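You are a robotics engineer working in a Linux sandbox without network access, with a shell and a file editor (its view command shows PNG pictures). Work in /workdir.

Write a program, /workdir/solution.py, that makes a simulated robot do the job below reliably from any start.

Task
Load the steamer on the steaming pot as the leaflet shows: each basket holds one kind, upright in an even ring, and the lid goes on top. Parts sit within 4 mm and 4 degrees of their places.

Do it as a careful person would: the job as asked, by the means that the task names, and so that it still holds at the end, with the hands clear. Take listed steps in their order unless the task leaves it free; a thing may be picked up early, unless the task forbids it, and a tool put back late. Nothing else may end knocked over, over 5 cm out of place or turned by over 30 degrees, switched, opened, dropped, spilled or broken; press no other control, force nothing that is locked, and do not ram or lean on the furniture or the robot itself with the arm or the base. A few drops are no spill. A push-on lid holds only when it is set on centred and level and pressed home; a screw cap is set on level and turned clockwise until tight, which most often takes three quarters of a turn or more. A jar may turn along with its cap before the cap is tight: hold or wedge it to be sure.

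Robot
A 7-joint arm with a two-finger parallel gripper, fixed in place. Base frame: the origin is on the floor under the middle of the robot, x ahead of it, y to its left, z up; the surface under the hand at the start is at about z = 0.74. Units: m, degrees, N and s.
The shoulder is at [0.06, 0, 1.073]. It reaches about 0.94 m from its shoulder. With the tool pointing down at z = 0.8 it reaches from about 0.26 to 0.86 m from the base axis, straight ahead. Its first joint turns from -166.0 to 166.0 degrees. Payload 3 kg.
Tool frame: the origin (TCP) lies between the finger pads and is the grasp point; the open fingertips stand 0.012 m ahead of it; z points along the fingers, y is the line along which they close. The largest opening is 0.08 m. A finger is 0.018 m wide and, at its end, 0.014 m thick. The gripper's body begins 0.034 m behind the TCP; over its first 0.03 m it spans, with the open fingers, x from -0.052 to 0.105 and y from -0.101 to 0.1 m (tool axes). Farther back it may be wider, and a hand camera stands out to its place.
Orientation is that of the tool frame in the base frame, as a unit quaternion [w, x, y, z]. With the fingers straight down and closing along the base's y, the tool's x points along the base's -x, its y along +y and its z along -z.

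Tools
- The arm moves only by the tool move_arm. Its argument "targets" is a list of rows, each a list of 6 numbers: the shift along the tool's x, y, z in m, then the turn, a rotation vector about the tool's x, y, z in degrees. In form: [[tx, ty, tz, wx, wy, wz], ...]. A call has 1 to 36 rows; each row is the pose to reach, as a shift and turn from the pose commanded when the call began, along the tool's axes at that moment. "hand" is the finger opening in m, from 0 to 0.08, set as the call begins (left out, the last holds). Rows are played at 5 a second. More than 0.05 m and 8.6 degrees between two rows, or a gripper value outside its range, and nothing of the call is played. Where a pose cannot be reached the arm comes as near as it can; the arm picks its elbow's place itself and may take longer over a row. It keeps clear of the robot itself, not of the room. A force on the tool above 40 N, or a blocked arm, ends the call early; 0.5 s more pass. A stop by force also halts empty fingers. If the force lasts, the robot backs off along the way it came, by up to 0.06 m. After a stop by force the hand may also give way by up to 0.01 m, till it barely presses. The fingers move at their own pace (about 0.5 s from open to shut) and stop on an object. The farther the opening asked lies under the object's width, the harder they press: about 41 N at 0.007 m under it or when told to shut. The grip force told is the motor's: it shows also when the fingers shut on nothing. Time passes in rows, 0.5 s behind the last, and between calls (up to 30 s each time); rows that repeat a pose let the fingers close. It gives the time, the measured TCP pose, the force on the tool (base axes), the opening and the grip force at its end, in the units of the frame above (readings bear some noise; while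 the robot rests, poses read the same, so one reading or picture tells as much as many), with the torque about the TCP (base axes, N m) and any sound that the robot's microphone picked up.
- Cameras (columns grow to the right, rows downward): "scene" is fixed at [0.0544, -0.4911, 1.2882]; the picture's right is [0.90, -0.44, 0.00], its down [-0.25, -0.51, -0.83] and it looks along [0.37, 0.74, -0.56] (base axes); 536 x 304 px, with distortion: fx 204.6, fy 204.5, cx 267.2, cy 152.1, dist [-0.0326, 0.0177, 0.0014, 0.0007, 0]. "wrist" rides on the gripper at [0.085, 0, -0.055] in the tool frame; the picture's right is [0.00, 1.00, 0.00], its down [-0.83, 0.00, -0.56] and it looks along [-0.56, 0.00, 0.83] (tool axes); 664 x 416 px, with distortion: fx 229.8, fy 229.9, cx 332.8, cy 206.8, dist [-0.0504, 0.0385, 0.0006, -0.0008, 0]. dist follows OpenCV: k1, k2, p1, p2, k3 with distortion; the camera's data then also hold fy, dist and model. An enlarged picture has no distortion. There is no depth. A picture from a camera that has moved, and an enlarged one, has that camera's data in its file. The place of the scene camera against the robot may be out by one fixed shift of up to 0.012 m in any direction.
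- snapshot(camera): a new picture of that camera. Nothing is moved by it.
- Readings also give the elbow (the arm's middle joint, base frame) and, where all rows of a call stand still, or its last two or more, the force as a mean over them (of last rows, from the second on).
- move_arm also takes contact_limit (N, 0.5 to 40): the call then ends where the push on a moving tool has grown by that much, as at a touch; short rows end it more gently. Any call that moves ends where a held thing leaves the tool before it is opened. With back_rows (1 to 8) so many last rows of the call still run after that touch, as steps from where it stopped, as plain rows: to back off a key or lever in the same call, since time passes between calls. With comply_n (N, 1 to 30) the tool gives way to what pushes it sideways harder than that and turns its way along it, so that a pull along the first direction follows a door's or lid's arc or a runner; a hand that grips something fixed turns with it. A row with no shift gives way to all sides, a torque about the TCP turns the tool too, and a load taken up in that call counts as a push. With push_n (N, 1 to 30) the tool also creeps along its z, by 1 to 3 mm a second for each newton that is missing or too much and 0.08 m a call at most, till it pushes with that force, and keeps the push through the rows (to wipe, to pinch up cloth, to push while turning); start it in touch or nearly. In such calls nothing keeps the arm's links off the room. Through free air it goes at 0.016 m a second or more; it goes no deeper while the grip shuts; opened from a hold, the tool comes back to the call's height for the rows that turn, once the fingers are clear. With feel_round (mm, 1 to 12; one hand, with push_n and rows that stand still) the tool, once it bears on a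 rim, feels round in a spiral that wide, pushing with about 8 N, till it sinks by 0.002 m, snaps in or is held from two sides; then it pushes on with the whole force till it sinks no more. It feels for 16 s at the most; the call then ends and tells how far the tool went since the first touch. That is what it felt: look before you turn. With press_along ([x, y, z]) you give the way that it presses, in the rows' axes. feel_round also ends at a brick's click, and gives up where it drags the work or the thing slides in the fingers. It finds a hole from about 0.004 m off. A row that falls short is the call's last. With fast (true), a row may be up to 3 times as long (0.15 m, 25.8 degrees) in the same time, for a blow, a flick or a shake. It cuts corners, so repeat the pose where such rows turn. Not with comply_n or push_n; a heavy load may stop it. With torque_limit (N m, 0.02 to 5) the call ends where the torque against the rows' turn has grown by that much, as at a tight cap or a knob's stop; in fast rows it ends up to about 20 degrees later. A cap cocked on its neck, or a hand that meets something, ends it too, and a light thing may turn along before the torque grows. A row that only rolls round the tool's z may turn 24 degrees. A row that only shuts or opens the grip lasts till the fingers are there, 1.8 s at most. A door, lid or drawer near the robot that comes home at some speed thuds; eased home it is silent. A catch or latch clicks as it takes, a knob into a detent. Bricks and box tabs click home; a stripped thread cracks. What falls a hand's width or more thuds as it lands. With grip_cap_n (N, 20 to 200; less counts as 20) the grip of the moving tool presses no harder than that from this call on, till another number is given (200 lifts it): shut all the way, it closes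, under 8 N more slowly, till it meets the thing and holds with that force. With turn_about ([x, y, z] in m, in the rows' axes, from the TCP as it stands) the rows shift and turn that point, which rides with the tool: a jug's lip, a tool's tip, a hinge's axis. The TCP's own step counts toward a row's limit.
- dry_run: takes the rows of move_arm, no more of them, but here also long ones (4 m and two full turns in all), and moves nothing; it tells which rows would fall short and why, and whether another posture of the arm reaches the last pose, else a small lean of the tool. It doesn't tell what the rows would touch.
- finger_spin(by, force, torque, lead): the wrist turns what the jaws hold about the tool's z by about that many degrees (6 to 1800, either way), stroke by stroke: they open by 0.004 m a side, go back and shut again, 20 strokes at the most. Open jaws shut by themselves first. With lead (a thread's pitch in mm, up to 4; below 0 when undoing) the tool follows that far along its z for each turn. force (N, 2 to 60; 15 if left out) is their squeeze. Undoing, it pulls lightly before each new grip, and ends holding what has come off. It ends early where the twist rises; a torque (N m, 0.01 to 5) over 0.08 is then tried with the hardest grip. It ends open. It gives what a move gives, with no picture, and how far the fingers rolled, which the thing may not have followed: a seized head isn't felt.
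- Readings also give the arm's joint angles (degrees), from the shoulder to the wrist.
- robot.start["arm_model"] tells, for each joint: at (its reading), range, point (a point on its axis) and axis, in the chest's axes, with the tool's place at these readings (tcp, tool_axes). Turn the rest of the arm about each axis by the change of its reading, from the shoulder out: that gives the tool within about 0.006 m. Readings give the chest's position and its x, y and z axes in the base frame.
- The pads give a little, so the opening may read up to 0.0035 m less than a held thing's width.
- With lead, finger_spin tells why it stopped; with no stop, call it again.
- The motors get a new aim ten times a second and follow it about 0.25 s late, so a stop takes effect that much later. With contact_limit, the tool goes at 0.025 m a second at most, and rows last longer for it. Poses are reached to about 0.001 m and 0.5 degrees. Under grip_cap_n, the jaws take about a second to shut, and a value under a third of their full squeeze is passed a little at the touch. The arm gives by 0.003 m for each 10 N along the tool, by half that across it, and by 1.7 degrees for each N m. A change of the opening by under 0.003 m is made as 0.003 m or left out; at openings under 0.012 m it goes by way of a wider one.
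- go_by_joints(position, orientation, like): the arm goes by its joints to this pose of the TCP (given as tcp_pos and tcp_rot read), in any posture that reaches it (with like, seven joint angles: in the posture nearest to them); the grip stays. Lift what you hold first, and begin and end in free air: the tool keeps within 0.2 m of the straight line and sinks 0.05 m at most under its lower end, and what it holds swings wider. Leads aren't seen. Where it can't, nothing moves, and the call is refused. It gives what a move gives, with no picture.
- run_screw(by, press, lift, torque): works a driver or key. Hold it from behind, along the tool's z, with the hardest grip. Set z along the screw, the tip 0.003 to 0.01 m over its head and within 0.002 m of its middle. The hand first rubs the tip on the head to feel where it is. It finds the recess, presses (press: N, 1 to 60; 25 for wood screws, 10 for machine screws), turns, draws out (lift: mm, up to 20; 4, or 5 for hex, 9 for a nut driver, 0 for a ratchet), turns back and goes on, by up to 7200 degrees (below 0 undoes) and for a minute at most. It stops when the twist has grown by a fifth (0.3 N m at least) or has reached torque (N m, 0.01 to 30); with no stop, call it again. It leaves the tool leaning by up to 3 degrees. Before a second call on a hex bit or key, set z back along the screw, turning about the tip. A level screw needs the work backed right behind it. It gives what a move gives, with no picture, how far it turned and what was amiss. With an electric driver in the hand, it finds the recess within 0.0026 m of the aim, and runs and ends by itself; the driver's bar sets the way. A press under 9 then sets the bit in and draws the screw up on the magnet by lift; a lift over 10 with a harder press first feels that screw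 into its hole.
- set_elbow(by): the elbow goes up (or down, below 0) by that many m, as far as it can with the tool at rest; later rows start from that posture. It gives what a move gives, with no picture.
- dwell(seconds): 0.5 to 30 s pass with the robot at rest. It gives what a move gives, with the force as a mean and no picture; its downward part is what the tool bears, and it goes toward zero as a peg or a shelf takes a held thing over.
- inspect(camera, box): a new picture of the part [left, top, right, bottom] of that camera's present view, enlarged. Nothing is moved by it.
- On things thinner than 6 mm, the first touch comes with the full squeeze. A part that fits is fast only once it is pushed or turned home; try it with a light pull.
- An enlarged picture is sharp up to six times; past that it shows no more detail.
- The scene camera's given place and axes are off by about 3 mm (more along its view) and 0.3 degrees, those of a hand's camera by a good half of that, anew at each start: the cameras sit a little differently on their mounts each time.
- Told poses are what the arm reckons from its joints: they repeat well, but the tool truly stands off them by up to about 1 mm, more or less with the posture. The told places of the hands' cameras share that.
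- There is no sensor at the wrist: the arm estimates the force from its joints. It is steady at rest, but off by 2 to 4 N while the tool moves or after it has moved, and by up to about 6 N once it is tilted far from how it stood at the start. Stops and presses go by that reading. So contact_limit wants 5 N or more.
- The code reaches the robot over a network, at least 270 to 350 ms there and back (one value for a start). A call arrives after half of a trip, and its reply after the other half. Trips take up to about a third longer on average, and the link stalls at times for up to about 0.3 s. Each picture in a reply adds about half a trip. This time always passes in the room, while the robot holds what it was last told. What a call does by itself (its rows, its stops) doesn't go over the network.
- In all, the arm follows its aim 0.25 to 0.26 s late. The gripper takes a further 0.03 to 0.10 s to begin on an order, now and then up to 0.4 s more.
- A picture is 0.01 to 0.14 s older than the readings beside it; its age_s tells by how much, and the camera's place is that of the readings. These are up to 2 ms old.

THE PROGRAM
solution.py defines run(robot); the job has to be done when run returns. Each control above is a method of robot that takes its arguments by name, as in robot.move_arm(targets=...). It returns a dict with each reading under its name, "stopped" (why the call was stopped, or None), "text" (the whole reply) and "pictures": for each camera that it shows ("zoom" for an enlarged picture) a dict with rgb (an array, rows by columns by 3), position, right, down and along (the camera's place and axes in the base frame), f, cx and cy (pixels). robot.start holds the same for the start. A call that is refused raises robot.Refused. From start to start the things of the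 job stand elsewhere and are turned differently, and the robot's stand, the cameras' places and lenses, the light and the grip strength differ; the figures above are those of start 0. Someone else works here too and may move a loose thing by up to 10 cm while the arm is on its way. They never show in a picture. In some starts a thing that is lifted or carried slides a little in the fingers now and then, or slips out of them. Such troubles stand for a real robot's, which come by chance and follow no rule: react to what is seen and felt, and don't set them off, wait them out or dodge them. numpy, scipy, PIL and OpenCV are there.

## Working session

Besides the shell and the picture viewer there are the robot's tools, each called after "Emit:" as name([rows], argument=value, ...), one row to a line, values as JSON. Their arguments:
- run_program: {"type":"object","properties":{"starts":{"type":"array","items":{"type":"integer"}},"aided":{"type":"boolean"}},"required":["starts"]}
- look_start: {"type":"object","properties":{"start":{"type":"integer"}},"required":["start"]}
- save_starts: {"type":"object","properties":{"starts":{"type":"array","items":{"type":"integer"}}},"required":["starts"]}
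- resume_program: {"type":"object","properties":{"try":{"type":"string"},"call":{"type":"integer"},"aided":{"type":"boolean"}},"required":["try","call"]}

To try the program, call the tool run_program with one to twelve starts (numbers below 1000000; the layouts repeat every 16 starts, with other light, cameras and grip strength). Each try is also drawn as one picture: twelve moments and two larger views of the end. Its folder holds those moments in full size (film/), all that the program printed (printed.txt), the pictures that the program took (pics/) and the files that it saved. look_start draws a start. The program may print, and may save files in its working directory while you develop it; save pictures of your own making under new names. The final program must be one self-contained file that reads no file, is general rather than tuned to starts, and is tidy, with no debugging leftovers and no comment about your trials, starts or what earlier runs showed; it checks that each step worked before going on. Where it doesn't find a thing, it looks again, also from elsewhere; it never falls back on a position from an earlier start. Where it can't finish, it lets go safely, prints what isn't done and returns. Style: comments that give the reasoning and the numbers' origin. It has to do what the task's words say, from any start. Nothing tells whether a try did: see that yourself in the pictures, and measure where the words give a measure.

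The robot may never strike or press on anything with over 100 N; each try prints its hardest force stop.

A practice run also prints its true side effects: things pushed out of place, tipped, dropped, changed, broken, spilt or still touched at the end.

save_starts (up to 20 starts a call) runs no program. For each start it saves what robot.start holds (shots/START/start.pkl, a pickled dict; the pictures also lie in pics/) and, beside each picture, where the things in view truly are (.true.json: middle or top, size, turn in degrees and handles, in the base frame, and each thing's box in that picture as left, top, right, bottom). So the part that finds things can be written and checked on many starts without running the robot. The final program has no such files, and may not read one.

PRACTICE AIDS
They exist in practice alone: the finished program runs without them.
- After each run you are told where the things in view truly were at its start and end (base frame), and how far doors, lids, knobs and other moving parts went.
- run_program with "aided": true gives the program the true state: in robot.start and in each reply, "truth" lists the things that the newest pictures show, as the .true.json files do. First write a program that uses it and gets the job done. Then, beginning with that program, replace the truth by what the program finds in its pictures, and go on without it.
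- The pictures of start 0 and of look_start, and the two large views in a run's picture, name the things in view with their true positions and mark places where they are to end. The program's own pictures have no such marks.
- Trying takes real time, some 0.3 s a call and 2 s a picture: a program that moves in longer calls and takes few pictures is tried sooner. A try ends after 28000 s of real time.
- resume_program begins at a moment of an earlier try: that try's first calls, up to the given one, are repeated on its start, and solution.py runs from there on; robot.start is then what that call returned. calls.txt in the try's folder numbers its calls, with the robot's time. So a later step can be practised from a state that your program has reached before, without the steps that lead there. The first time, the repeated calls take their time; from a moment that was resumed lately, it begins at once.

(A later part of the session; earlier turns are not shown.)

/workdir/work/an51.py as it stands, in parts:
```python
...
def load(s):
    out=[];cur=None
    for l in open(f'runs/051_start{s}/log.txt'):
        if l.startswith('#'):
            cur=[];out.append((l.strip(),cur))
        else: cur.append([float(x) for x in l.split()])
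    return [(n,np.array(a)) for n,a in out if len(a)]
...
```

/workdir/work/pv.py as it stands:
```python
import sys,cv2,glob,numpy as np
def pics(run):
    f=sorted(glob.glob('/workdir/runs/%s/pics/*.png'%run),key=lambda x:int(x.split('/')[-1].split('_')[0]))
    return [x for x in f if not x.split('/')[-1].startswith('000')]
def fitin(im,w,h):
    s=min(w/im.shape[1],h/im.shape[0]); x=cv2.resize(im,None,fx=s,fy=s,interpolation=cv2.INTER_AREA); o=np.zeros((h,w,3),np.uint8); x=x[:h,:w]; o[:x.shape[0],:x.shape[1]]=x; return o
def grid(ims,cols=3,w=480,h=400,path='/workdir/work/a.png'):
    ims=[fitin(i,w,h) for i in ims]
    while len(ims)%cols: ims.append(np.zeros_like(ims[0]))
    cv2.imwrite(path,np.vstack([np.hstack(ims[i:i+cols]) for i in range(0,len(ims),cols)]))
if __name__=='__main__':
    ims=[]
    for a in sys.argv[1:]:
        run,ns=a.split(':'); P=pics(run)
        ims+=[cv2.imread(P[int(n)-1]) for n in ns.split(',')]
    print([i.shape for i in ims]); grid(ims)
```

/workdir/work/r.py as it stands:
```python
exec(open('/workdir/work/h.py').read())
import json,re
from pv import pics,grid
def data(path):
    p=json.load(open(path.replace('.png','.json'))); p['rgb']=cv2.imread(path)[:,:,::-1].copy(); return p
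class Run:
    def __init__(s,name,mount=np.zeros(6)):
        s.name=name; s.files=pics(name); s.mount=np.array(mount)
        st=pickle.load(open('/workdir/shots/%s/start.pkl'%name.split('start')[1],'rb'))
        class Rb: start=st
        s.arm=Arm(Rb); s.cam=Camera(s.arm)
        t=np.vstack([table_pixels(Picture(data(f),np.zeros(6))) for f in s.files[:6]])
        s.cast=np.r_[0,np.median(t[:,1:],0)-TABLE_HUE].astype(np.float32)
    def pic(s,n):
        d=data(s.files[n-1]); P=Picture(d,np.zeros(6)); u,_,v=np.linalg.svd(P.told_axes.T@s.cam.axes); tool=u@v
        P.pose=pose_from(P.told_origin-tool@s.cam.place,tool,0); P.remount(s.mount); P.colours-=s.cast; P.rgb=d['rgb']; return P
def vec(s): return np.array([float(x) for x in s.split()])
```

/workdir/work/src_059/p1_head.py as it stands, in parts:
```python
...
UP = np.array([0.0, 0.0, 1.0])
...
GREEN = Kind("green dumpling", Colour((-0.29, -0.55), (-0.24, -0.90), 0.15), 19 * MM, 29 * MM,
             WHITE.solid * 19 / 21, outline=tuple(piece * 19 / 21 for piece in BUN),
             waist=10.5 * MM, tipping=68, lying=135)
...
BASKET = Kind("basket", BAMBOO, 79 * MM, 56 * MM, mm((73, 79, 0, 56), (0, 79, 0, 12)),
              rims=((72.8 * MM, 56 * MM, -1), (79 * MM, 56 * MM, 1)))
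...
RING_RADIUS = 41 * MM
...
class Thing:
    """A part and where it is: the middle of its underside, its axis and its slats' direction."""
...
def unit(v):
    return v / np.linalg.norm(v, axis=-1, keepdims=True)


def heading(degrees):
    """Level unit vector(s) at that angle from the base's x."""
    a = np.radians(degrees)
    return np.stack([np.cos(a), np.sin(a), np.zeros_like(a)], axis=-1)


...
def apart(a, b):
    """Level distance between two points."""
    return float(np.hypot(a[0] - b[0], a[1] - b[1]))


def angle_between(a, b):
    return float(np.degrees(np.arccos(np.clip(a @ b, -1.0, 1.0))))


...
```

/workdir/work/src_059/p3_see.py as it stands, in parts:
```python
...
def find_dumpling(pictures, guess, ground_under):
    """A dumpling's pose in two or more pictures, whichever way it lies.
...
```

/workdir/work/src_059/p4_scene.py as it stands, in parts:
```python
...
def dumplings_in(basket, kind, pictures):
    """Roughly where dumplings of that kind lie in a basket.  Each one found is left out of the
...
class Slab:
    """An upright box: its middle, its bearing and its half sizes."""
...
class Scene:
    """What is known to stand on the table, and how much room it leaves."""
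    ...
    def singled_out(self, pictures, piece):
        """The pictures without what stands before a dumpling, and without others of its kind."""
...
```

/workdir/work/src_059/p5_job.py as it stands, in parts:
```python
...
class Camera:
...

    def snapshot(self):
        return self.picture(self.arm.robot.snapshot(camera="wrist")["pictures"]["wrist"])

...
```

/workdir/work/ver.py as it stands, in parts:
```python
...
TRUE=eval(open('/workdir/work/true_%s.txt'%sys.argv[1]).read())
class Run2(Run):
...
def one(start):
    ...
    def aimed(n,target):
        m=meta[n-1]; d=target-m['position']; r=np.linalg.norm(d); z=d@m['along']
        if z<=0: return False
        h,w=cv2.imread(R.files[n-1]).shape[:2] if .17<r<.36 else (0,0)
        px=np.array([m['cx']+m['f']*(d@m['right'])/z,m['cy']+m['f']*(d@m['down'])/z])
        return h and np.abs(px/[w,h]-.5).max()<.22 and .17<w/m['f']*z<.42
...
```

View /workdir/work/a.png

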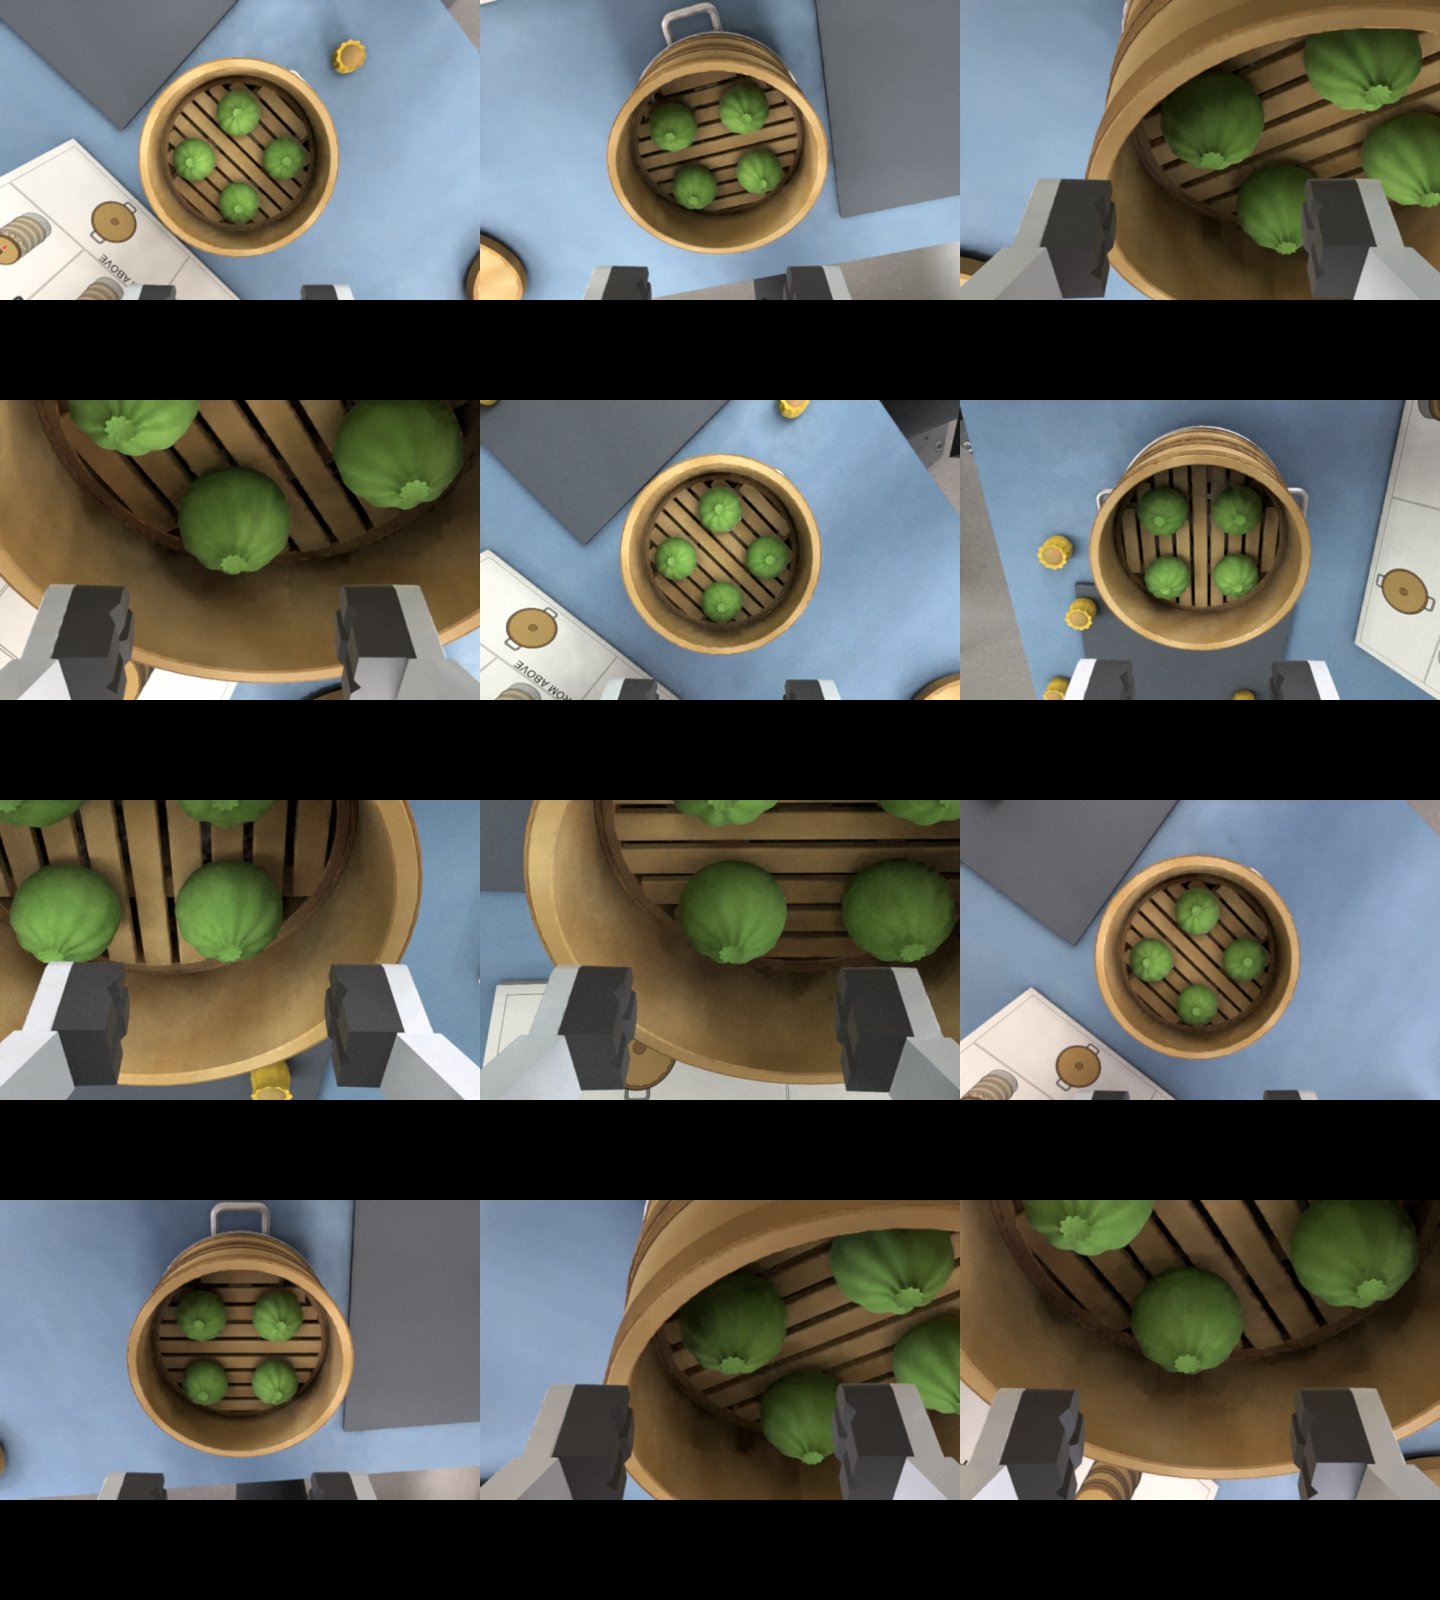

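```bash
cd /workdir/work && cat > v59.py <<'E'
import sys; sys.argv=['','059']
exec(open('ver.py').read().split("if __name__")[0])
for start,n,mount in ((106,116,[2.2,.8,-2.3,-1,-.5,-1.2]),(107,121,[.7,-.3,-2.9,1.8,-1.4,1]),(113,115,[.3,1,1.2,-1,1.8,-.3])):
    x,y,turn,bs=TRUE[start]; R=Run2('059_start%d'%start); R.mount=np.array(mount)*1e-3
    b=Thing(BASKET,np.array([*bs[1][:2],.84]),UP,bs[1][2]); P=[R.pic(n),R.pic(n+1)]
    sc=Scene(); sc.stack=[b]; sc.slate=Slab(np.zeros(3),0,np.ones(3)*.01); sc.loaded=dumplings_in(b,GREEN,P)
    for g in sc.loaded:
        f,a=find_dumpling(sc.singled_out(P,g),g,sc.ground_under)
        if f.tilt>5:
            f,a=find_dumpling(sc.singled_out([R.pic(n+2),R.pic(n+3)],g),g,sc.ground_under)
            Q=np.array([x,y,0])+RING_RADIUS*heading(turn+45+90*np.arange(4))
            print(start,'close views: tilt %.1f off %.1f agree %.2f'%(f.tilt,1e3*min(apart(q,f.foot) for q in Q),a))
E
python3 v59.py; cd ..; awk '{print $NF}' runs/059_start113/calls.txt | uniq -c | awk '{n+=$1; if($2=="go_by_joints"&&n-p>40){print "survey near call",n}; if($2=="go_by_joints")p=n}'; ls runs/059_start113/pics | sed -n '120,240p' | tr '\n' ' ' | cut -c1-2400
```

```text
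survey near call 487
survey near call 599
237_zoom.png 260_zoom.json 260_zoom.png 261_zoom.json 261_zoom.png 267_zoom.json 267_zoom.png 270_zoom.json 270_zoom.png 272_zoom.json 272_zoom.png 274_zoom.json 274_zoom.png 276_zoom.json 276_zoom.png 279_zoom.json 279_zoom.png 284_zoom.json 284_zoom.png 286_zoom.json 286_zoom.png 297_zoom.json 297_zoom.png 298_zoom.json 298_zoom.png 305_zoom.json 305_zoom.png 308_zoom.json 308_zoom.png 312_zoom.json 312_zoom.png 315_zoom.json 315_zoom.png 319_zoom.json 319_zoom.png 321_zoom.json 321_zoom.png 327_zoom.json 327_zoom.png 329_zoom.json 329_zoom.png 336_zoom.json 336_zoom.png 338_zoom.json 338_zoom.png 340_zoom.json 340_zoom.png 343_zoom.json 343_zoom.png 346_zoom.json 346_zoom.png 348_zoom.json 348_zoom.png 351_zoom.json 351_zoom.png 353_zoom.json 353_zoom.png 364_zoom.json 364_zoom.png 365_zoom.json 365_zoom.png 372_zoom.json 372_zoom.png 375_zoom.json 375_zoom.png 377_zoom.json 377_zoom.png 379_zoom.json 379_zoom.png 383_zoom.json 383_zoom.png 385_zoom.json 385_zoom.png 401_zoom.json 401_zoom.png 402_zoom.json 402_zoom.png 410_zoom.json 410_zoom.png 412_zoom.json 412_zoom.png 414_zoom.json 414_zoom.png 416_zoom.json 416_zoom.png 418_zoom.json 418_zoom.png 420_zoom.json 420_zoom.png 424_zoom.json 424_zoom.png 426_zoom.json 426_zoom.png 435_zoom.json 435_zoom.png 436_zoom.json 436_zoom.png 442_zoom.json 442_zoom.png 445_zoom.json 445_zoom.png 448_zoom.json 448_zoom.png 451_zoom.json 451_zoom.png 455_zoom.json 455_zoom.png 457_zoom.json 457_zoom.png 468_zoom.json 468_zoom.png 469_zoom.json 469_zoom.png 475_zoom.json 475_zoom.png 477_zoom.json 477_zoom.png 479_zoom.json 479_zoom.png 481_zoom.json 481_zoom.png 
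```

View /workdir/runs/059_start113/film.png

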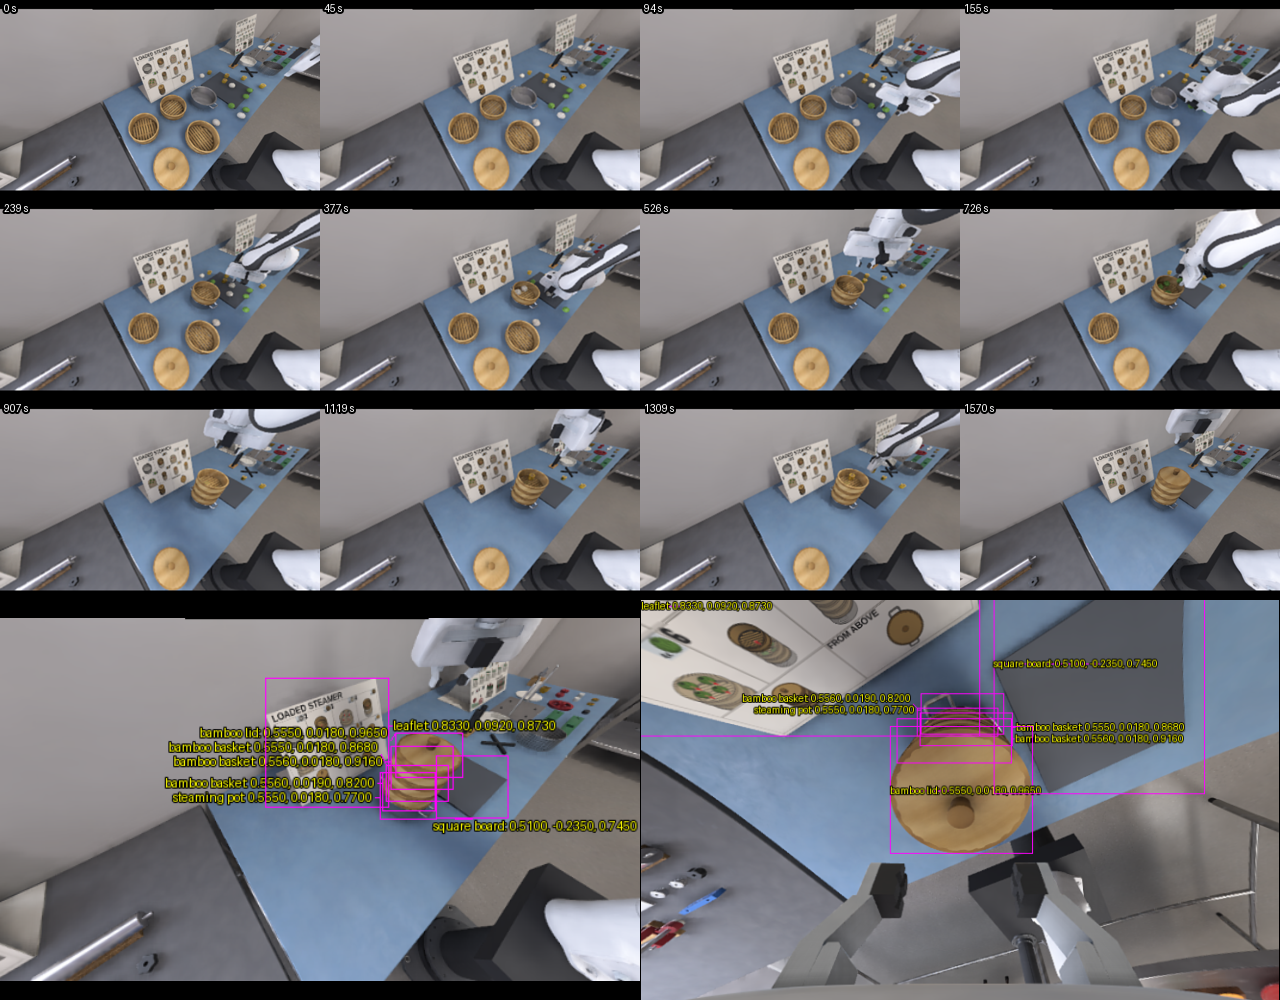

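```bash
cd /workdir/work && cat > v59.py <<'E'
import sys; sys.argv=['','059']
exec(open('ver.py').read().split("if __name__")[0])
for start,n,mount in ((106,116,[2.2,.8,-2.3,-1,-.5,-1.2]),(107,121,[.7,-.3,-2.9,1.8,-1.4,1]),(113,115,[.3,1,1.2,-1,1.8,-.3])):
    x,y,turn,bs=TRUE[start]; R=Run2('059_start%d'%start); R.mount=np.array(mount)*1e-3
    b=Thing(BASKET,np.array([*bs[1][:2],.84]),UP,bs[1][2]); P=[R.pic(n),R.pic(n+1)]
    sc=Scene(); sc.stack=[b]; sc.slate=Slab(np.zeros(3),0,np.ones(3)*.01); sc.loaded=dumplings_in(b,GREEN,P)
    C=[R.pic(n+2),R.pic(n+3)]; m=json.load(open(R.files[n+2].replace('.png','.json')))
    g=min(sc.loaded,key=lambda g:angle_between(unit(g.middle-m['position']),np.array(m['along'])) if 0 else abs(m['cx']+m['f']*((g.middle-m['position'])@m['right'])/((g.middle-m['position'])@m['along'])-332)+abs(m['cy']+m['f']*((g.middle-m['position'])@m['down'])/((g.middle-m['position'])@m['along'])-207))
    f,a=find_dumpling(sc.singled_out(C,g),g,sc.ground_under)
    Q=np.array([x,y,0])+RING_RADIUS*heading(turn+45+90*np.arange(4))
    print(start,len(sc.loaded),'close views: tilt %.1f off %.1f agree %.2f'%(f.tilt,1e3*min(apart(q,f.foot) for q in Q),a))
E
python3 v59.py; cd ..; awk '{printf "%s%s ", $1, substr($NF,1,1)}' runs/059_start113/calls.txt | tr ' ' '\n' | sed -n '464,490p;575,602p;620,665p' | tr '\n' ' '; grep -c . runs/059_start113/calls.txt; grep go_by runs/059_start113/calls.txt | awk '{print $1}' | tr '\n' ' '
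```

```text
106 4 close views: tilt 0.0 off 1.0 agree 0.91
107 4 close views: tilt 0.1 off 0.4 agree 1.00
113 4 close views: tilt 0.0 off 1.6 agree 0.96
464m 465i 466m 467i 468m 469m 470i 471m 472i 473m 474m 475d 476d 477d 478d 479m 480m 481m 482i 483m 484m 485m 486m 487g 488s 489g 490s 575m 576m 577i 578m 579i 580m 581m 582i 583m 584i 585m 586m 587d 588d 589d 590d 591m 592m 593m 594i 595m 596m 597m 598m 599g 600s 601g 602s 620s 621g 622s 623g 624s 625g 626s 627g 628s 629m 630m 631s 632i 633m 634i 635m 636i 637m 638i 639m 640m 641i 642m 643i 644m 645m 646d 647d 648d 649d 650m 651i 652m 653m 654m 655m 656g 657s 658g 659s 660g 661s 662g 663s 664g 665s 891
3 5 7 9 11 13 15 17 19 21 23 25 27 29 487 489 491 493 495 497 499 501 503 505 507 509 511 513 599 601 603 605 607 609 611 613 615 617 619 621 623 625 627 656 658 660 662 664 666 668 670 672 674 676 678 680 682 
```

```bash
cd /workdir/work && python3 - <<'E'
from pv import *
ims=[cv2.imread(glob.glob('/workdir/runs/059_start113/pics/%d_*.png'%n)[0]) if glob.glob('/workdir/runs/059_start113/pics/%d_*.png'%n) else np.zeros((9,9,3),np.uint8) for n in (470,472,482,582,584,594,641,643,651)]
grid(ims,3,480,310)
E
ls ../runs/059_start113/pics | grep png | awk -F_ '$1>460 && $1<660 && $2~/zoom/{printf "%s ",$1}'; sed -n '478,483p;590,595p;648,652p' ../runs/059_start113/calls.txt
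```

```text
468 469 475 477 479 481 483 486 490 492 497 499 506 509 512 515 517 519 522 524 534 572 575 577 580 584 586 596 597 605 607 609 611 615 617 633 635 638 640 650 478 832.8 s dwell
479 834.7 s move_arm
480 838.4 s move_arm
481 840.6 s move_arm
482 840.9 s inspect
483 842.2 s move_arm
590 1034.1 s dwell
591 1035.9 s move_arm
592 1038.3 s move_arm
593 1041.5 s move_arm
594 1041.8 s inspect
595 1043.0 s move_arm
648 1145.0 s dwell
649 1146.3 s dwell
650 1148.1 s move_arm
651 1148.4 s inspect
652 1149.6 s move_arm
```

```bash
cd /workdir/work && python3 - <<'E'
from pv import *
C=[l.split() for l in open('/workdir/runs/059_start113/calls.txt')]
idx=[int(c[0]) for c in C if c[-1] in('inspect','snapshot')]; P=pics('059_start113'); print(len(idx),len(P))
grid([cv2.imread(P[idx.index(n)]) for n in (470,472,482,582,584,594,641,643,651)],3,480,310)
E
```

```text
248 248
```

View /workdir/work/a.png

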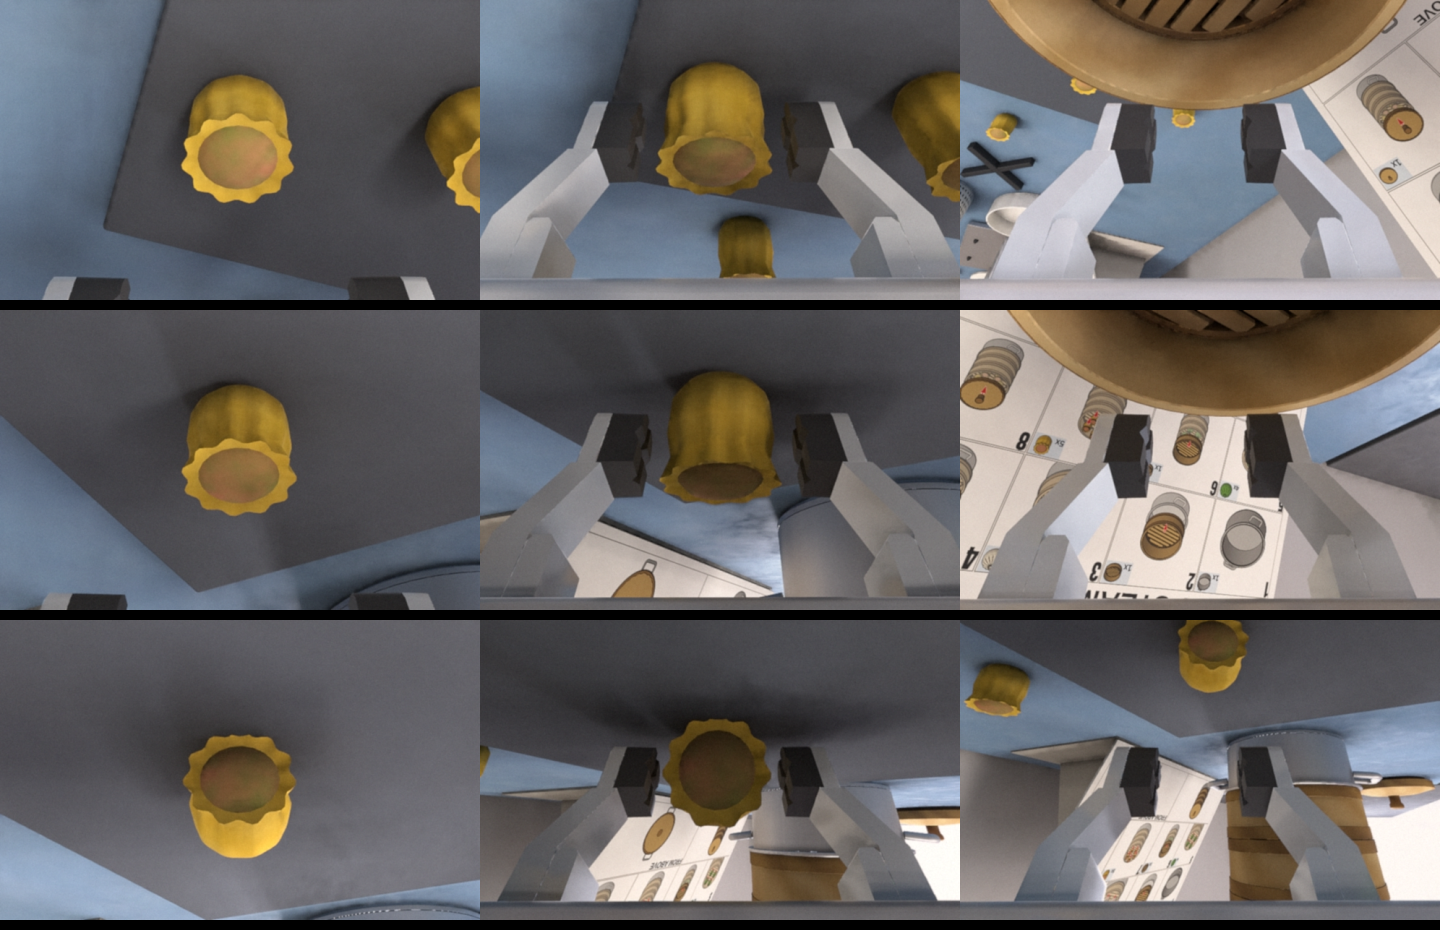

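Emit:
run_program(starts=[115,116,117,118,119,120,121,122,123,124,125,126])

```text
start 115: the program ran to its end; ended at 1269 s after 705 calls; force stops 0; side effects: none; picture: runs/060_start115/film.png
truly, at the start (base frame, m): steaming pot middle [0.432, 0.476, 0.77], turned -45.0 degrees; bamboo basket middle [0.33, 0.65, 0.768], turned -43.0 degrees; white bun middle [0.596, 0.404, 0.766], turned -51.0 degrees; white bun middle [0.618, 0.198, 0.766], turned 75.0 degrees; white bun middle [0.707, 0.164, 0.761], turned -65.0 degrees; white bun middle [0.701, 0.08, 0.756], turned -48.0 degrees; bamboo basket middle [0.224, 0.848, 0.768], turned 102.0 degrees; round green dumpling middle [0.843, 0.227, 0.754], turned -165.0 degrees; round green dumpling middle [0.503, 0.347, 0.764], turned -89.0 degrees; round green dumpling middle [0.433, 0.274, 0.764], turned -79.0 degrees; round green dumpling middle [0.765, 0.46, 0.754], turned -162.0 degrees; bamboo basket middle [0.187, 0.518, 0.768], turned 36.0 degrees; open yellow dumpling middle [0.687, 0.324, 0.765], turned -103.0 degrees; open yellow dumpling middle [0.703, 0.261, 0.765], turned 2.0 degrees; open yellow dumpling middle [0.632, 0.029, 0.755], turned 153.0 degrees; open yellow dumpling middle [0.471, 0.123, 0.755], turned -61.0 degrees
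truly, at the end (base frame, m): steaming pot middle [0.432, 0.476, 0.77], turned -45.0 degrees; bamboo basket middle [0.432, 0.476, 0.82], turned -44.0 degrees; bamboo basket middle [0.431, 0.475, 0.916], turned 135.0 degrees; bamboo basket middle [0.433, 0.475, 0.868], turned -44.0 degrees; bamboo lid middle [0.432, 0.476, 0.965], turned 144.0 degrees; leaflet middle [0.61, 0.72, 0.873], turned -47.0 degrees
The steamer is loaded.

start 116: the program ran to its end; ended at 1364 s after 752 calls; force stops 0; side effects: none; picture: runs/060_start116/film.png
truly, at the start (base frame, m): steaming pot middle [0.321, 0.399, 0.77], turned -46.0 degrees; bamboo basket middle [0.242, 0.593, 0.768], turned -48.0 degrees; white bun middle [0.48, 0.275, 0.766], turned -102.0 degrees; white bun middle [0.41, 0.057, 0.756], turned -23.0 degrees; white bun middle [0.261, 0.219, 0.756], turned -43.0 degrees; white bun middle [0.37, 0.113, 0.756], turned -57.0 degrees; bamboo basket middle [0.18, 0.852, 0.768], turned 25.0 degrees; round green dumpling middle [0.62, 0.253, 0.764], turned 94.0 degrees; round green dumpling middle [0.556, 0.318, 0.764], turned 80.0 degrees; round green dumpling middle [0.358, 0.192, 0.764], turned -138.0 degrees; round green dumpling middle [0.181, 0.324, 0.754], turned -52.0 degrees; bamboo basket middle [0.074, 0.482, 0.768], turned 34.0 degrees; open yellow dumpling middle [0.673, 0.434, 0.755], turned 30.0 degrees; open yellow dumpling middle [0.452, 0.108, 0.765], turned -50.0 degrees; open yellow dumpling middle [0.543, 0.184, 0.765], turned 170.0 degrees; open yellow dumpling middle [0.312, 0.141, 0.755], turned 67.0 degrees
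truly, at the end (base frame, m): steaming pot middle [0.321, 0.399, 0.77], turned -46.0 degrees; bamboo basket middle [0.321, 0.399, 0.82], turned -46.0 degrees; bamboo basket middle [0.322, 0.399, 0.916], turned -47.0 degrees; bamboo basket middle [0.321, 0.399, 0.868], turned -47.0 degrees; bamboo lid middle [0.322, 0.399, 0.965], turned 21.0 degrees; leaflet middle [0.495, 0.64, 0.873], turned -42.0 degrees
At the ring of 5 yellow dumplings: the yellow dumpling slipped out of the fingers; looking again.
The steamer is loaded.

start 117: the program ran to its end; ended at 1340 s after 780 calls; force stops 0; side effects: none; picture: runs/060_start117/film.png
truly, at the start (base frame, m): steaming pot middle [0.351, 0.384, 0.77], turned -48.0 degrees; bamboo basket middle [0.246, 0.588, 0.768], turned -46.0 degrees; white bun middle [0.693, 0.331, 0.756], turned 91.0 degrees; white bun middle [0.656, 0.176, 0.766], turned 163.0 degrees; white bun middle [0.606, 0.226, 0.766], turned 119.0 degrees; white bun middle [0.268, 0.219, 0.756], turned -158.0 degrees; bamboo basket middle [0.132, 0.809, 0.768], turned 26.0 degrees; round green dumpling middle [0.364, 0.206, 0.764], turned -64.0 degrees; round green dumpling middle [0.193, 0.32, 0.754], turned 27.0 degrees; round green dumpling middle [0.472, 0.097, 0.764], turned 18.0 degrees; round green dumpling middle [0.481, 0.264, 0.764], turned -140.0 degrees; bamboo basket middle [0.127, 0.445, 0.768], turned 41.0 degrees; open yellow dumpling middle [0.592, 0.319, 0.765], turned -173.0 degrees; open yellow dumpling middle [0.758, 0.171, 0.755], turned 115.0 degrees; open yellow dumpling middle [0.473, 0.376, 0.755], turned -130.0 degrees; open yellow dumpling middle [0.411, 0.038, 0.755], turned -158.0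 degrees
truly, at the end (base frame, m): steaming pot middle [0.351, 0.384, 0.77], turned -48.0 degrees; bamboo basket middle [0.351, 0.384, 0.82], turned -48.0 degrees; bamboo basket middle [0.35, 0.384, 0.916], turned -48.0 degrees; bamboo basket middle [0.351, 0.382, 0.868], turned -48.0 degrees; bamboo lid middle [0.351, 0.384, 0.965], turned -61.0 degrees; leaflet middle [0.535, 0.628, 0.873], turned -44.0 degrees
The steamer is loaded.

start 118: the program ran to its end; ended at 1519 s after 839 calls; force stops 0; side effects: none; picture: runs/060_start118/film.png
truly, at the start (base frame, m): steaming pot middle [0.461, 0.425, 0.77], turned -46.0 degrees; bamboo basket middle [0.364, 0.612, 0.768], turned -45.0 degrees; white bun middle [0.757, 0.427, 0.756], turned 63.0 degrees; white bun middle [0.622, 0.193, 0.766], turned 75.0 degrees; white bun middle [0.433, 0.173, 0.756], turned 60.0 degrees; white bun middle [0.332, 0.325, 0.756], turned -114.0 degrees; bamboo basket middle [0.23, 0.746, 0.768], turned -5.0 degrees; round green dumpling middle [0.672, 0.105, 0.764], turned 130.0 degrees; round green dumpling middle [0.551, 0.226, 0.764], turned -179.0 degrees; round green dumpling middle [0.488, 0.13, 0.754], turned 76.0 degrees; round green dumpling middle [0.851, 0.329, 0.754], turned 141.0 degrees; bamboo basket middle [0.249, 0.468, 0.768], turned 45.0 degrees; open yellow dumpling middle [0.537, 0.371, 0.755], turned -135.0 degrees; open yellow dumpling middle [0.498, 0.26, 0.765], turned 54.0 degrees; open yellow dumpling middle [0.356, 0.218, 0.755], turned 150.0 degrees; open yellow dumpling middle [0.454, 0.235, 0.765], turned 60.0 degrees
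truly, at the end (base frame, m): steaming pot middle [0.461, 0.425, 0.77], turned -46.0 degrees; bamboo basket middle [0.462, 0.426, 0.82], turned -45.0 degrees; bamboo basket middle [0.461, 0.425, 0.916], turned -46.0 degrees; bamboo basket middle [0.462, 0.426, 0.868], turned -45.0 degrees; bamboo lid middle [0.462, 0.425, 0.965], turned -45.0 degrees; leaflet middle [0.629, 0.693, 0.873], turned -44.0 degrees
At basket 1: the fingers missed the yellow dumpling; looking again.
At basket 1: the basket is not where it was; looking again.
The steamer is loaded.

start 119: the program ran to its end; ended at 1275 s after 744 calls; force stops 0; side effects: none; picture: runs/060_start119/film.png
truly, at the start (base frame, m): steaming pot middle [0.515, 0.393, 0.77], turned -54.0 degrees; bamboo basket middle [0.417, 0.58, 0.768], turned -48.0 degrees; white bun middle [0.814, 0.34, 0.756], turned 154.0 degrees; white bun middle [0.684, 0.064, 0.766], turned -133.0 degrees; white bun middle [0.382, 0.246, 0.756], turned -47.0 degrees; white bun middle [0.839, 0.158, 0.762], turned 5.0 degrees; bamboo basket middle [0.324, 0.782, 0.768], turned 118.0 degrees; round green dumpling middle [0.605, 0.197, 0.764], turned -136.0 degrees; round green dumpling middle [0.658, 0.342, 0.764], turned -161.0 degrees; round green dumpling middle [0.708, -0.023, 0.754], turned -14.0 degrees; round green dumpling middle [0.32, 0.286, 0.754], turned 17.0 degrees; bamboo basket middle [0.261, 0.442, 0.768], turned 33.0 degrees; open yellow dumpling middle [0.44, 0.218, 0.755], turned -135.0 degrees; open yellow dumpling middle [0.532, 0.216, 0.765], turned 67.0 degrees; open yellow dumpling middle [0.605, 0.27, 0.765], turned 71.0 degrees; open yellow dumpling middle [0.717,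 0.212, 0.765], turned -21.0 degrees
truly, at the end (base frame, m): steaming pot middle [0.515, 0.393, 0.77], turned -54.0 degrees; bamboo basket middle [0.514, 0.392, 0.82], turned -54.0 degrees; bamboo basket middle [0.514, 0.394, 0.916], turned 126.0 degrees; bamboo basket middle [0.515, 0.392, 0.868], turned -53.0 degrees; bamboo lid middle [0.514, 0.392, 0.965], turned -50.0 degrees; leaflet middle [0.695, 0.606, 0.873], turned -44.0 degrees
The steamer is loaded.

start 120: the program ran to its end; ended at 1254 s after 654 calls; force stops 0; side effects: none; picture: runs/060_start120/film.png
truly, at the start (base frame, m): steaming pot middle [0.463, -0.427, 0.77], turned -133.0 degrees; bamboo basket middle [0.68, -0.333, 0.768], turned -134.0 degrees; white bun middle [0.317, -0.478, 0.766], turned 1.0 degrees; white bun middle [0.201, -0.684, 0.766], turned -4.0 degrees; white bun middle [0.187, -0.39, 0.756], turned -98.0 degrees; white bun middle [0.311, -0.638, 0.766], turned 86.0 degrees; bamboo basket middle [0.855, -0.199, 0.768], turned -4.0 degrees; round green dumpling middle [0.411, -0.785, 0.754], turned -66.0 degrees; round green dumpling middle [0.079, -0.518, 0.754], turned 27.0 degrees; round green dumpling middle [0.269, -0.788, 0.764], turned 172.0 degrees; round green dumpling middle [0.302, -0.321, 0.754], turned 16.0 degrees; bamboo basket middle [0.537, -0.214, 0.768], turned -53.0 degrees; open yellow dumpling middle [0.136, -0.727, 0.755], turned -146.0 degrees; open yellow dumpling middle [0.028, -0.631, 0.755], turned -28.0 degrees; open yellow dumpling middle [0.227, -0.441, 0.765], turned -110.0 degrees; open yellow dumpling middle [0.382, -0.241, 0.755], turned -141.0 degrees
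truly, at the end (base frame, m): steaming pot middle [0.463, -0.427, 0.77], turned -133.0 degrees; bamboo basket middle [0.464, -0.428, 0.868], turned -133.0 degrees; bamboo basket middle [0.464, -0.428, 0.916], turned 47.0 degrees; bamboo basket middle [0.463, -0.427, 0.82], turned -132.0 degrees; bamboo lid middle [0.464, -0.428, 0.965], turned -137.0 degrees; leaflet middle [0.655, -0.649, 0.873], turned -138.0 degrees
At the ring of 4 green dumplings: there is no clear way for the hand; looking again.
The steamer is loaded.

start 121: the program ran to its end; ended at 1414 s after 800 calls; force stops 0; side effects: none; picture: runs/060_start121/film.png
truly, at the start (base frame, m): steaming pot middle [0.389, 0.431, 0.77], turned -45.0 degrees; bamboo basket middle [0.293, 0.612, 0.768], turned -45.0 degrees; white bun middle [0.765, 0.332, 0.756], turned 53.0 degrees; white bun middle [0.604, 0.323, 0.766], turned -76.0 degrees; white bun middle [0.492, 0.083, 0.761], turned 31.0 degrees; white bun middle [0.329, 0.206, 0.756], turned 124.0 degrees; bamboo basket middle [0.159, 0.766, 0.768], turned -4.0 degrees; round green dumpling middle [0.42, 0.299, 0.759], turned 28.0 degrees; round green dumpling middle [0.521, 0.442, 0.753], turned 11.0 degrees; round green dumpling middle [0.801, 0.212, 0.754], turned -140.0 degrees; round green dumpling middle [0.208, 0.339, 0.754], turned -48.0 degrees; bamboo basket middle [0.159, 0.477, 0.768], turned 35.0 degrees; open yellow dumpling middle [0.573, 0.074, 0.765], turned 143.0 degrees; open yellow dumpling middle [0.568, 0.268, 0.765], turned 87.0 degrees; open yellow dumpling middle [0.398, 0.236, 0.765], turned -171.0 degrees; open yellow dumpling middle [0.472, 0.152, 0.765], turned 162.0 degrees
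truly, at the end (base frame, m): steaming pot middle [0.389, 0.431, 0.77], turned -45.0 degrees; bamboo basket middle [0.388, 0.432, 0.82], turned -44.0 degrees; bamboo basket middle [0.389, 0.432, 0.916], turned -45.0 degrees; bamboo basket middle [0.388, 0.431, 0.868], turned -45.0 degrees; bamboo lid middle [0.388, 0.432, 0.965], turned -37.0 degrees; leaflet middle [0.632, 0.588, 0.873], turned -40.0 degrees
At the ring of 4 white buns: the white bun is not where it was; looking again.
The steamer is loaded.

start 122: the program ran to its end; ended at 1276 s after 696 calls; force stops 0; side effects: none; picture: runs/060_start122/film.png
truly, at the start (base frame, m): steaming pot middle [0.456, 0.479, 0.77], turned -45.0 degrees; bamboo basket middle [0.329, 0.647, 0.768], turned -45.0 degrees; white bun middle [0.607, 0.304, 0.766], turned 24.0 degrees; white bun middle [0.505, 0.181, 0.766], turned 64.0 degrees; white bun middle [0.386, 0.176, 0.756], turned -12.0 degrees; white bun middle [0.459, 0.118, 0.756], turned -160.0 degrees; bamboo basket middle [0.241, 0.843, 0.768], turned 117.0 degrees; round green dumpling middle [0.785, 0.474, 0.754], turned -43.0 degrees; round green dumpling middle [0.408, 0.241, 0.76], turned 171.0 degrees; round green dumpling middle [0.548, 0.069, 0.754], turned 29.0 degrees; round green dumpling middle [0.301, 0.318, 0.754], turned 66.0 degrees; bamboo basket middle [0.198, 0.51, 0.768], turned 33.0 degrees; open yellow dumpling middle [0.794, 0.22, 0.755], turned -133.0 degrees; open yellow dumpling middle [0.671, 0.204, 0.765], turned 152.0 degrees; open yellow dumpling middle [0.332, 0.377, 0.755], turned 130.0 degrees; open yellow dumpling middle [0.741, 0.132, 0.755], turned 82.0 degrees
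truly, at the end (base frame, m): steaming pot middle [0.456, 0.479, 0.77], turned -45.0 degrees; bamboo basket middle [0.455, 0.48, 0.82], turned -45.0 degrees; bamboo basket middle [0.457, 0.478, 0.916], turned 135.0 degrees; bamboo basket middle [0.455, 0.48, 0.868], turned -44.0 degrees; bamboo lid middle [0.456, 0.48, 0.965], turned -47.0 degrees; leaflet middle [0.592, 0.689, 0.873], turned -47.0 degrees; square board middle [0.597, 0.265, 0.745], turned -45.0 degrees
The steamer is loaded.

start 123: the program ran to its end; ended at 1189 s after 688 calls; force stops 0; side effects: none; picture: runs/060_start123/film.png
truly, at the start (base frame, m): steaming pot middle [0.465, 0.346, 0.77], turned -42.0 degrees; bamboo basket middle [0.369, 0.533, 0.768], turned -47.0 degrees; white bun middle [0.787, 0.053, 0.756], turned -165.0 degrees; white bun middle [0.687, 0.116, 0.766], turned -88.0 degrees; white bun middle [0.568, 0.13, 0.766], turned -9.0 degrees; white bun middle [0.655, 0.038, 0.766], turned -8.0 degrees; bamboo basket middle [0.29, 0.743, 0.768], turned 69.0 degrees; round green dumpling middle [0.823, 0.315, 0.754], turned -84.0 degrees; round green dumpling middle [0.343, 0.235, 0.754], turned 103.0 degrees; round green dumpling middle [0.81, 0.126, 0.759], turned 179.0 degrees; round green dumpling middle [0.679, 0.253, 0.764], turned 145.0 degrees; bamboo basket middle [0.231, 0.414, 0.768], turned 42.0 degrees; open yellow dumpling middle [0.75, 0.299, 0.755], turned -56.0 degrees; open yellow dumpling middle [0.708, -0.051, 0.755], turned 179.0 degrees; open yellow dumpling middle [0.396, 0.182, 0.755], turned 5.0 degrees; open yellow dumpling middle [0.536, -0.006, 0.755], turned 131.0 degrees
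truly, at the end (base frame, m): steaming pot middle [0.465, 0.346, 0.77], turned -42.0 degrees; bamboo basket middle [0.465, 0.346, 0.82], turned -42.0 degrees; bamboo basket middle [0.466, 0.346, 0.916], turned 138.0 degrees; bamboo basket middle [0.466, 0.348, 0.868], turned -41.0 degrees; bamboo lid middle [0.465, 0.346, 0.965], turned -32.0 degrees; leaflet middle [0.657, 0.573, 0.873], turned -39.0 degrees
The steamer is loaded.

start 124: the program ran to its end; ended at 1541 s after 870 calls; force stops 0; side effects: none; picture: runs/060_start124/film.png
truly, at the start (base frame, m): steaming pot middle [0.439, 0.474, 0.77], turned -41.0 degrees; bamboo basket middle [0.338, 0.641, 0.768], turned -40.0 degrees; white bun middle [0.468, 0.135, 0.756], turned 29.0 degrees; white bun middle [0.549, 0.395, 0.766], turned 16.0 degrees; white bun middle [0.623, 0.08, 0.761], turned -118.0 degrees; white bun middle [0.76, 0.452, 0.756], turned -7.0 degrees; bamboo basket middle [0.235, 0.838, 0.768], turned 47.0 degrees; round green dumpling middle [0.631, 0.199, 0.764], turned -91.0 degrees; round green dumpling middle [0.53, 0.105, 0.759], turned 133.0 degrees; round green dumpling middle [0.478, 0.308, 0.764], turned 151.0 degrees; round green dumpling middle [0.36, 0.24, 0.754], turned 142.0 degrees; bamboo basket middle [0.194, 0.513, 0.768], turned 35.0 degrees; open yellow dumpling middle [0.759, 0.279, 0.765], turned -67.0 degrees; open yellow dumpling middle [0.439, 0.264, 0.765], turned 36.0 degrees; open yellow dumpling middle [0.713, 0.109, 0.755], turned 41.0 degrees; open yellow dumpling middle [0.663, 0.375, 0.765], turned -138.0 degrees
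truly, at the end (base frame, m): steaming pot middle [0.439, 0.474, 0.77], turned -41.0 degrees; bamboo basket middle [0.439, 0.475, 0.82], turned -41.0 degrees; bamboo basket middle [0.439, 0.475, 0.916], turned -40.0 degrees; bamboo basket middle [0.438, 0.474, 0.868], turned -41.0 degrees; bamboo lid middle [0.438, 0.475, 0.965], turned 100.0 degrees; leaflet middle [0.61, 0.702, 0.873], turned -35.0 degrees
At the ring of 4 green dumplings: no green dumpling is to be had; looking again.
The steamer is loaded.

start 125: the program ran to its end; ended at 1167 s after 641 calls; force stops 0; side effects: none; picture: runs/060_start125/film.png
truly, at the start (base frame, m): steaming pot middle [0.357, 0.465, 0.77], turned -45.0 degrees; bamboo basket middle [0.267, 0.639, 0.768], turned -44.0 degrees; white bun middle [0.686, 0.282, 0.766], turned -85.0 degrees; white bun middle [0.537, 0.241, 0.766], turned 130.0 degrees; white bun middle [0.706, 0.433, 0.756], turned 7.0 degrees; white bun middle [0.261, 0.303, 0.756], turned 10.0 degrees; bamboo basket middle [0.149, 0.845, 0.768], turned -19.0 degrees; round green dumpling middle [0.445, 0.352, 0.764], turned 174.0 degrees; round green dumpling middle [0.481, 0.196, 0.764], turned -74.0 degrees; round green dumpling middle [0.712, 0.173, 0.754], turned 50.0 degrees; round green dumpling middle [0.58, 0.365, 0.764], turned 73.0 degrees; bamboo basket middle [0.122, 0.508, 0.768], turned 36.0 degrees; open yellow dumpling middle [0.379, 0.258, 0.765], turned 99.0 degrees; open yellow dumpling middle [0.285, 0.228, 0.755], turned -164.0 degrees; open yellow dumpling middle [0.218, 0.386, 0.755], turned 77.0 degrees; open yellow dumpling middle [0.534, 0.321, 0.765], turned 93.0 degrees
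truly, at the end (base frame, m): steaming pot middle [0.357, 0.465, 0.77], turned -45.0 degrees; bamboo basket middle [0.356, 0.466, 0.82], turned -46.0 degrees; bamboo basket middle [0.357, 0.465, 0.916], turned -45.0 degrees; bamboo basket middle [0.358, 0.464, 0.868], turned -45.0 degrees; bamboo lid middle [0.357, 0.464, 0.965], turned -47.0 degrees; leaflet middle [0.56, 0.666, 0.873], turned -51.0 degrees
The steamer is loaded.

start 126: the program ran to its end; ended at 1331 s after 730 calls; force stops 0; side effects: none; picture: runs/060_start126/film.png
truly, at the start (base frame, m): steaming pot middle [0.457, 0.416, 0.77], turned 136.0 degrees; bamboo basket middle [0.329, 0.576, 0.768], turned -45.0 degrees; white bun middle [0.621, 0.328, 0.766], turned 127.0 degrees; white bun middle [0.704, 0.208, 0.766], turned 8.0 degrees; white bun middle [0.721, 0.347, 0.756], turned 63.0 degrees; white bun middle [0.331, 0.187, 0.756], turned 99.0 degrees; bamboo basket middle [0.264, 0.783, 0.768], turned 133.0 degrees; round green dumpling middle [0.525, 0.003, 0.754], turned 74.0 degrees; round green dumpling middle [0.262, 0.278, 0.754], turned -58.0 degrees; round green dumpling middle [0.474, 0.053, 0.754], turned 131.0 degrees; round green dumpling middle [0.62, 0.039, 0.764], turned -141.0 degrees; bamboo basket middle [0.195, 0.435, 0.768], turned 38.0 degrees; open yellow dumpling middle [0.793, 0.188, 0.765], turned -33.0 degrees; open yellow dumpling middle [0.458, 0.147, 0.765], turned -139.0 degrees; open yellow dumpling middle [0.705, 0.009, 0.756], turned 50.0 degrees; open yellow dumpling middle [0.668, 0.273, 0.765], turned 115.0 degrees
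truly, at the end (base frame, m): steaming pot middle [0.457, 0.416, 0.77], turned 136.0 degrees; bamboo basket middle [0.457, 0.416, 0.82], turned -45.0 degrees; bamboo basket middle [0.457, 0.418, 0.916], turned 136.0 degrees; bamboo basket middle [0.456, 0.418, 0.868], turned -45.0 degrees; bamboo lid middle [0.458, 0.418, 0.965], turned -37.0 degrees; leaflet middle [0.578, 0.639, 0.873], turned -41.0 degrees
At the ring of 4 white buns: no white bun is to be had; looking again.
The steamer is loaded.
```

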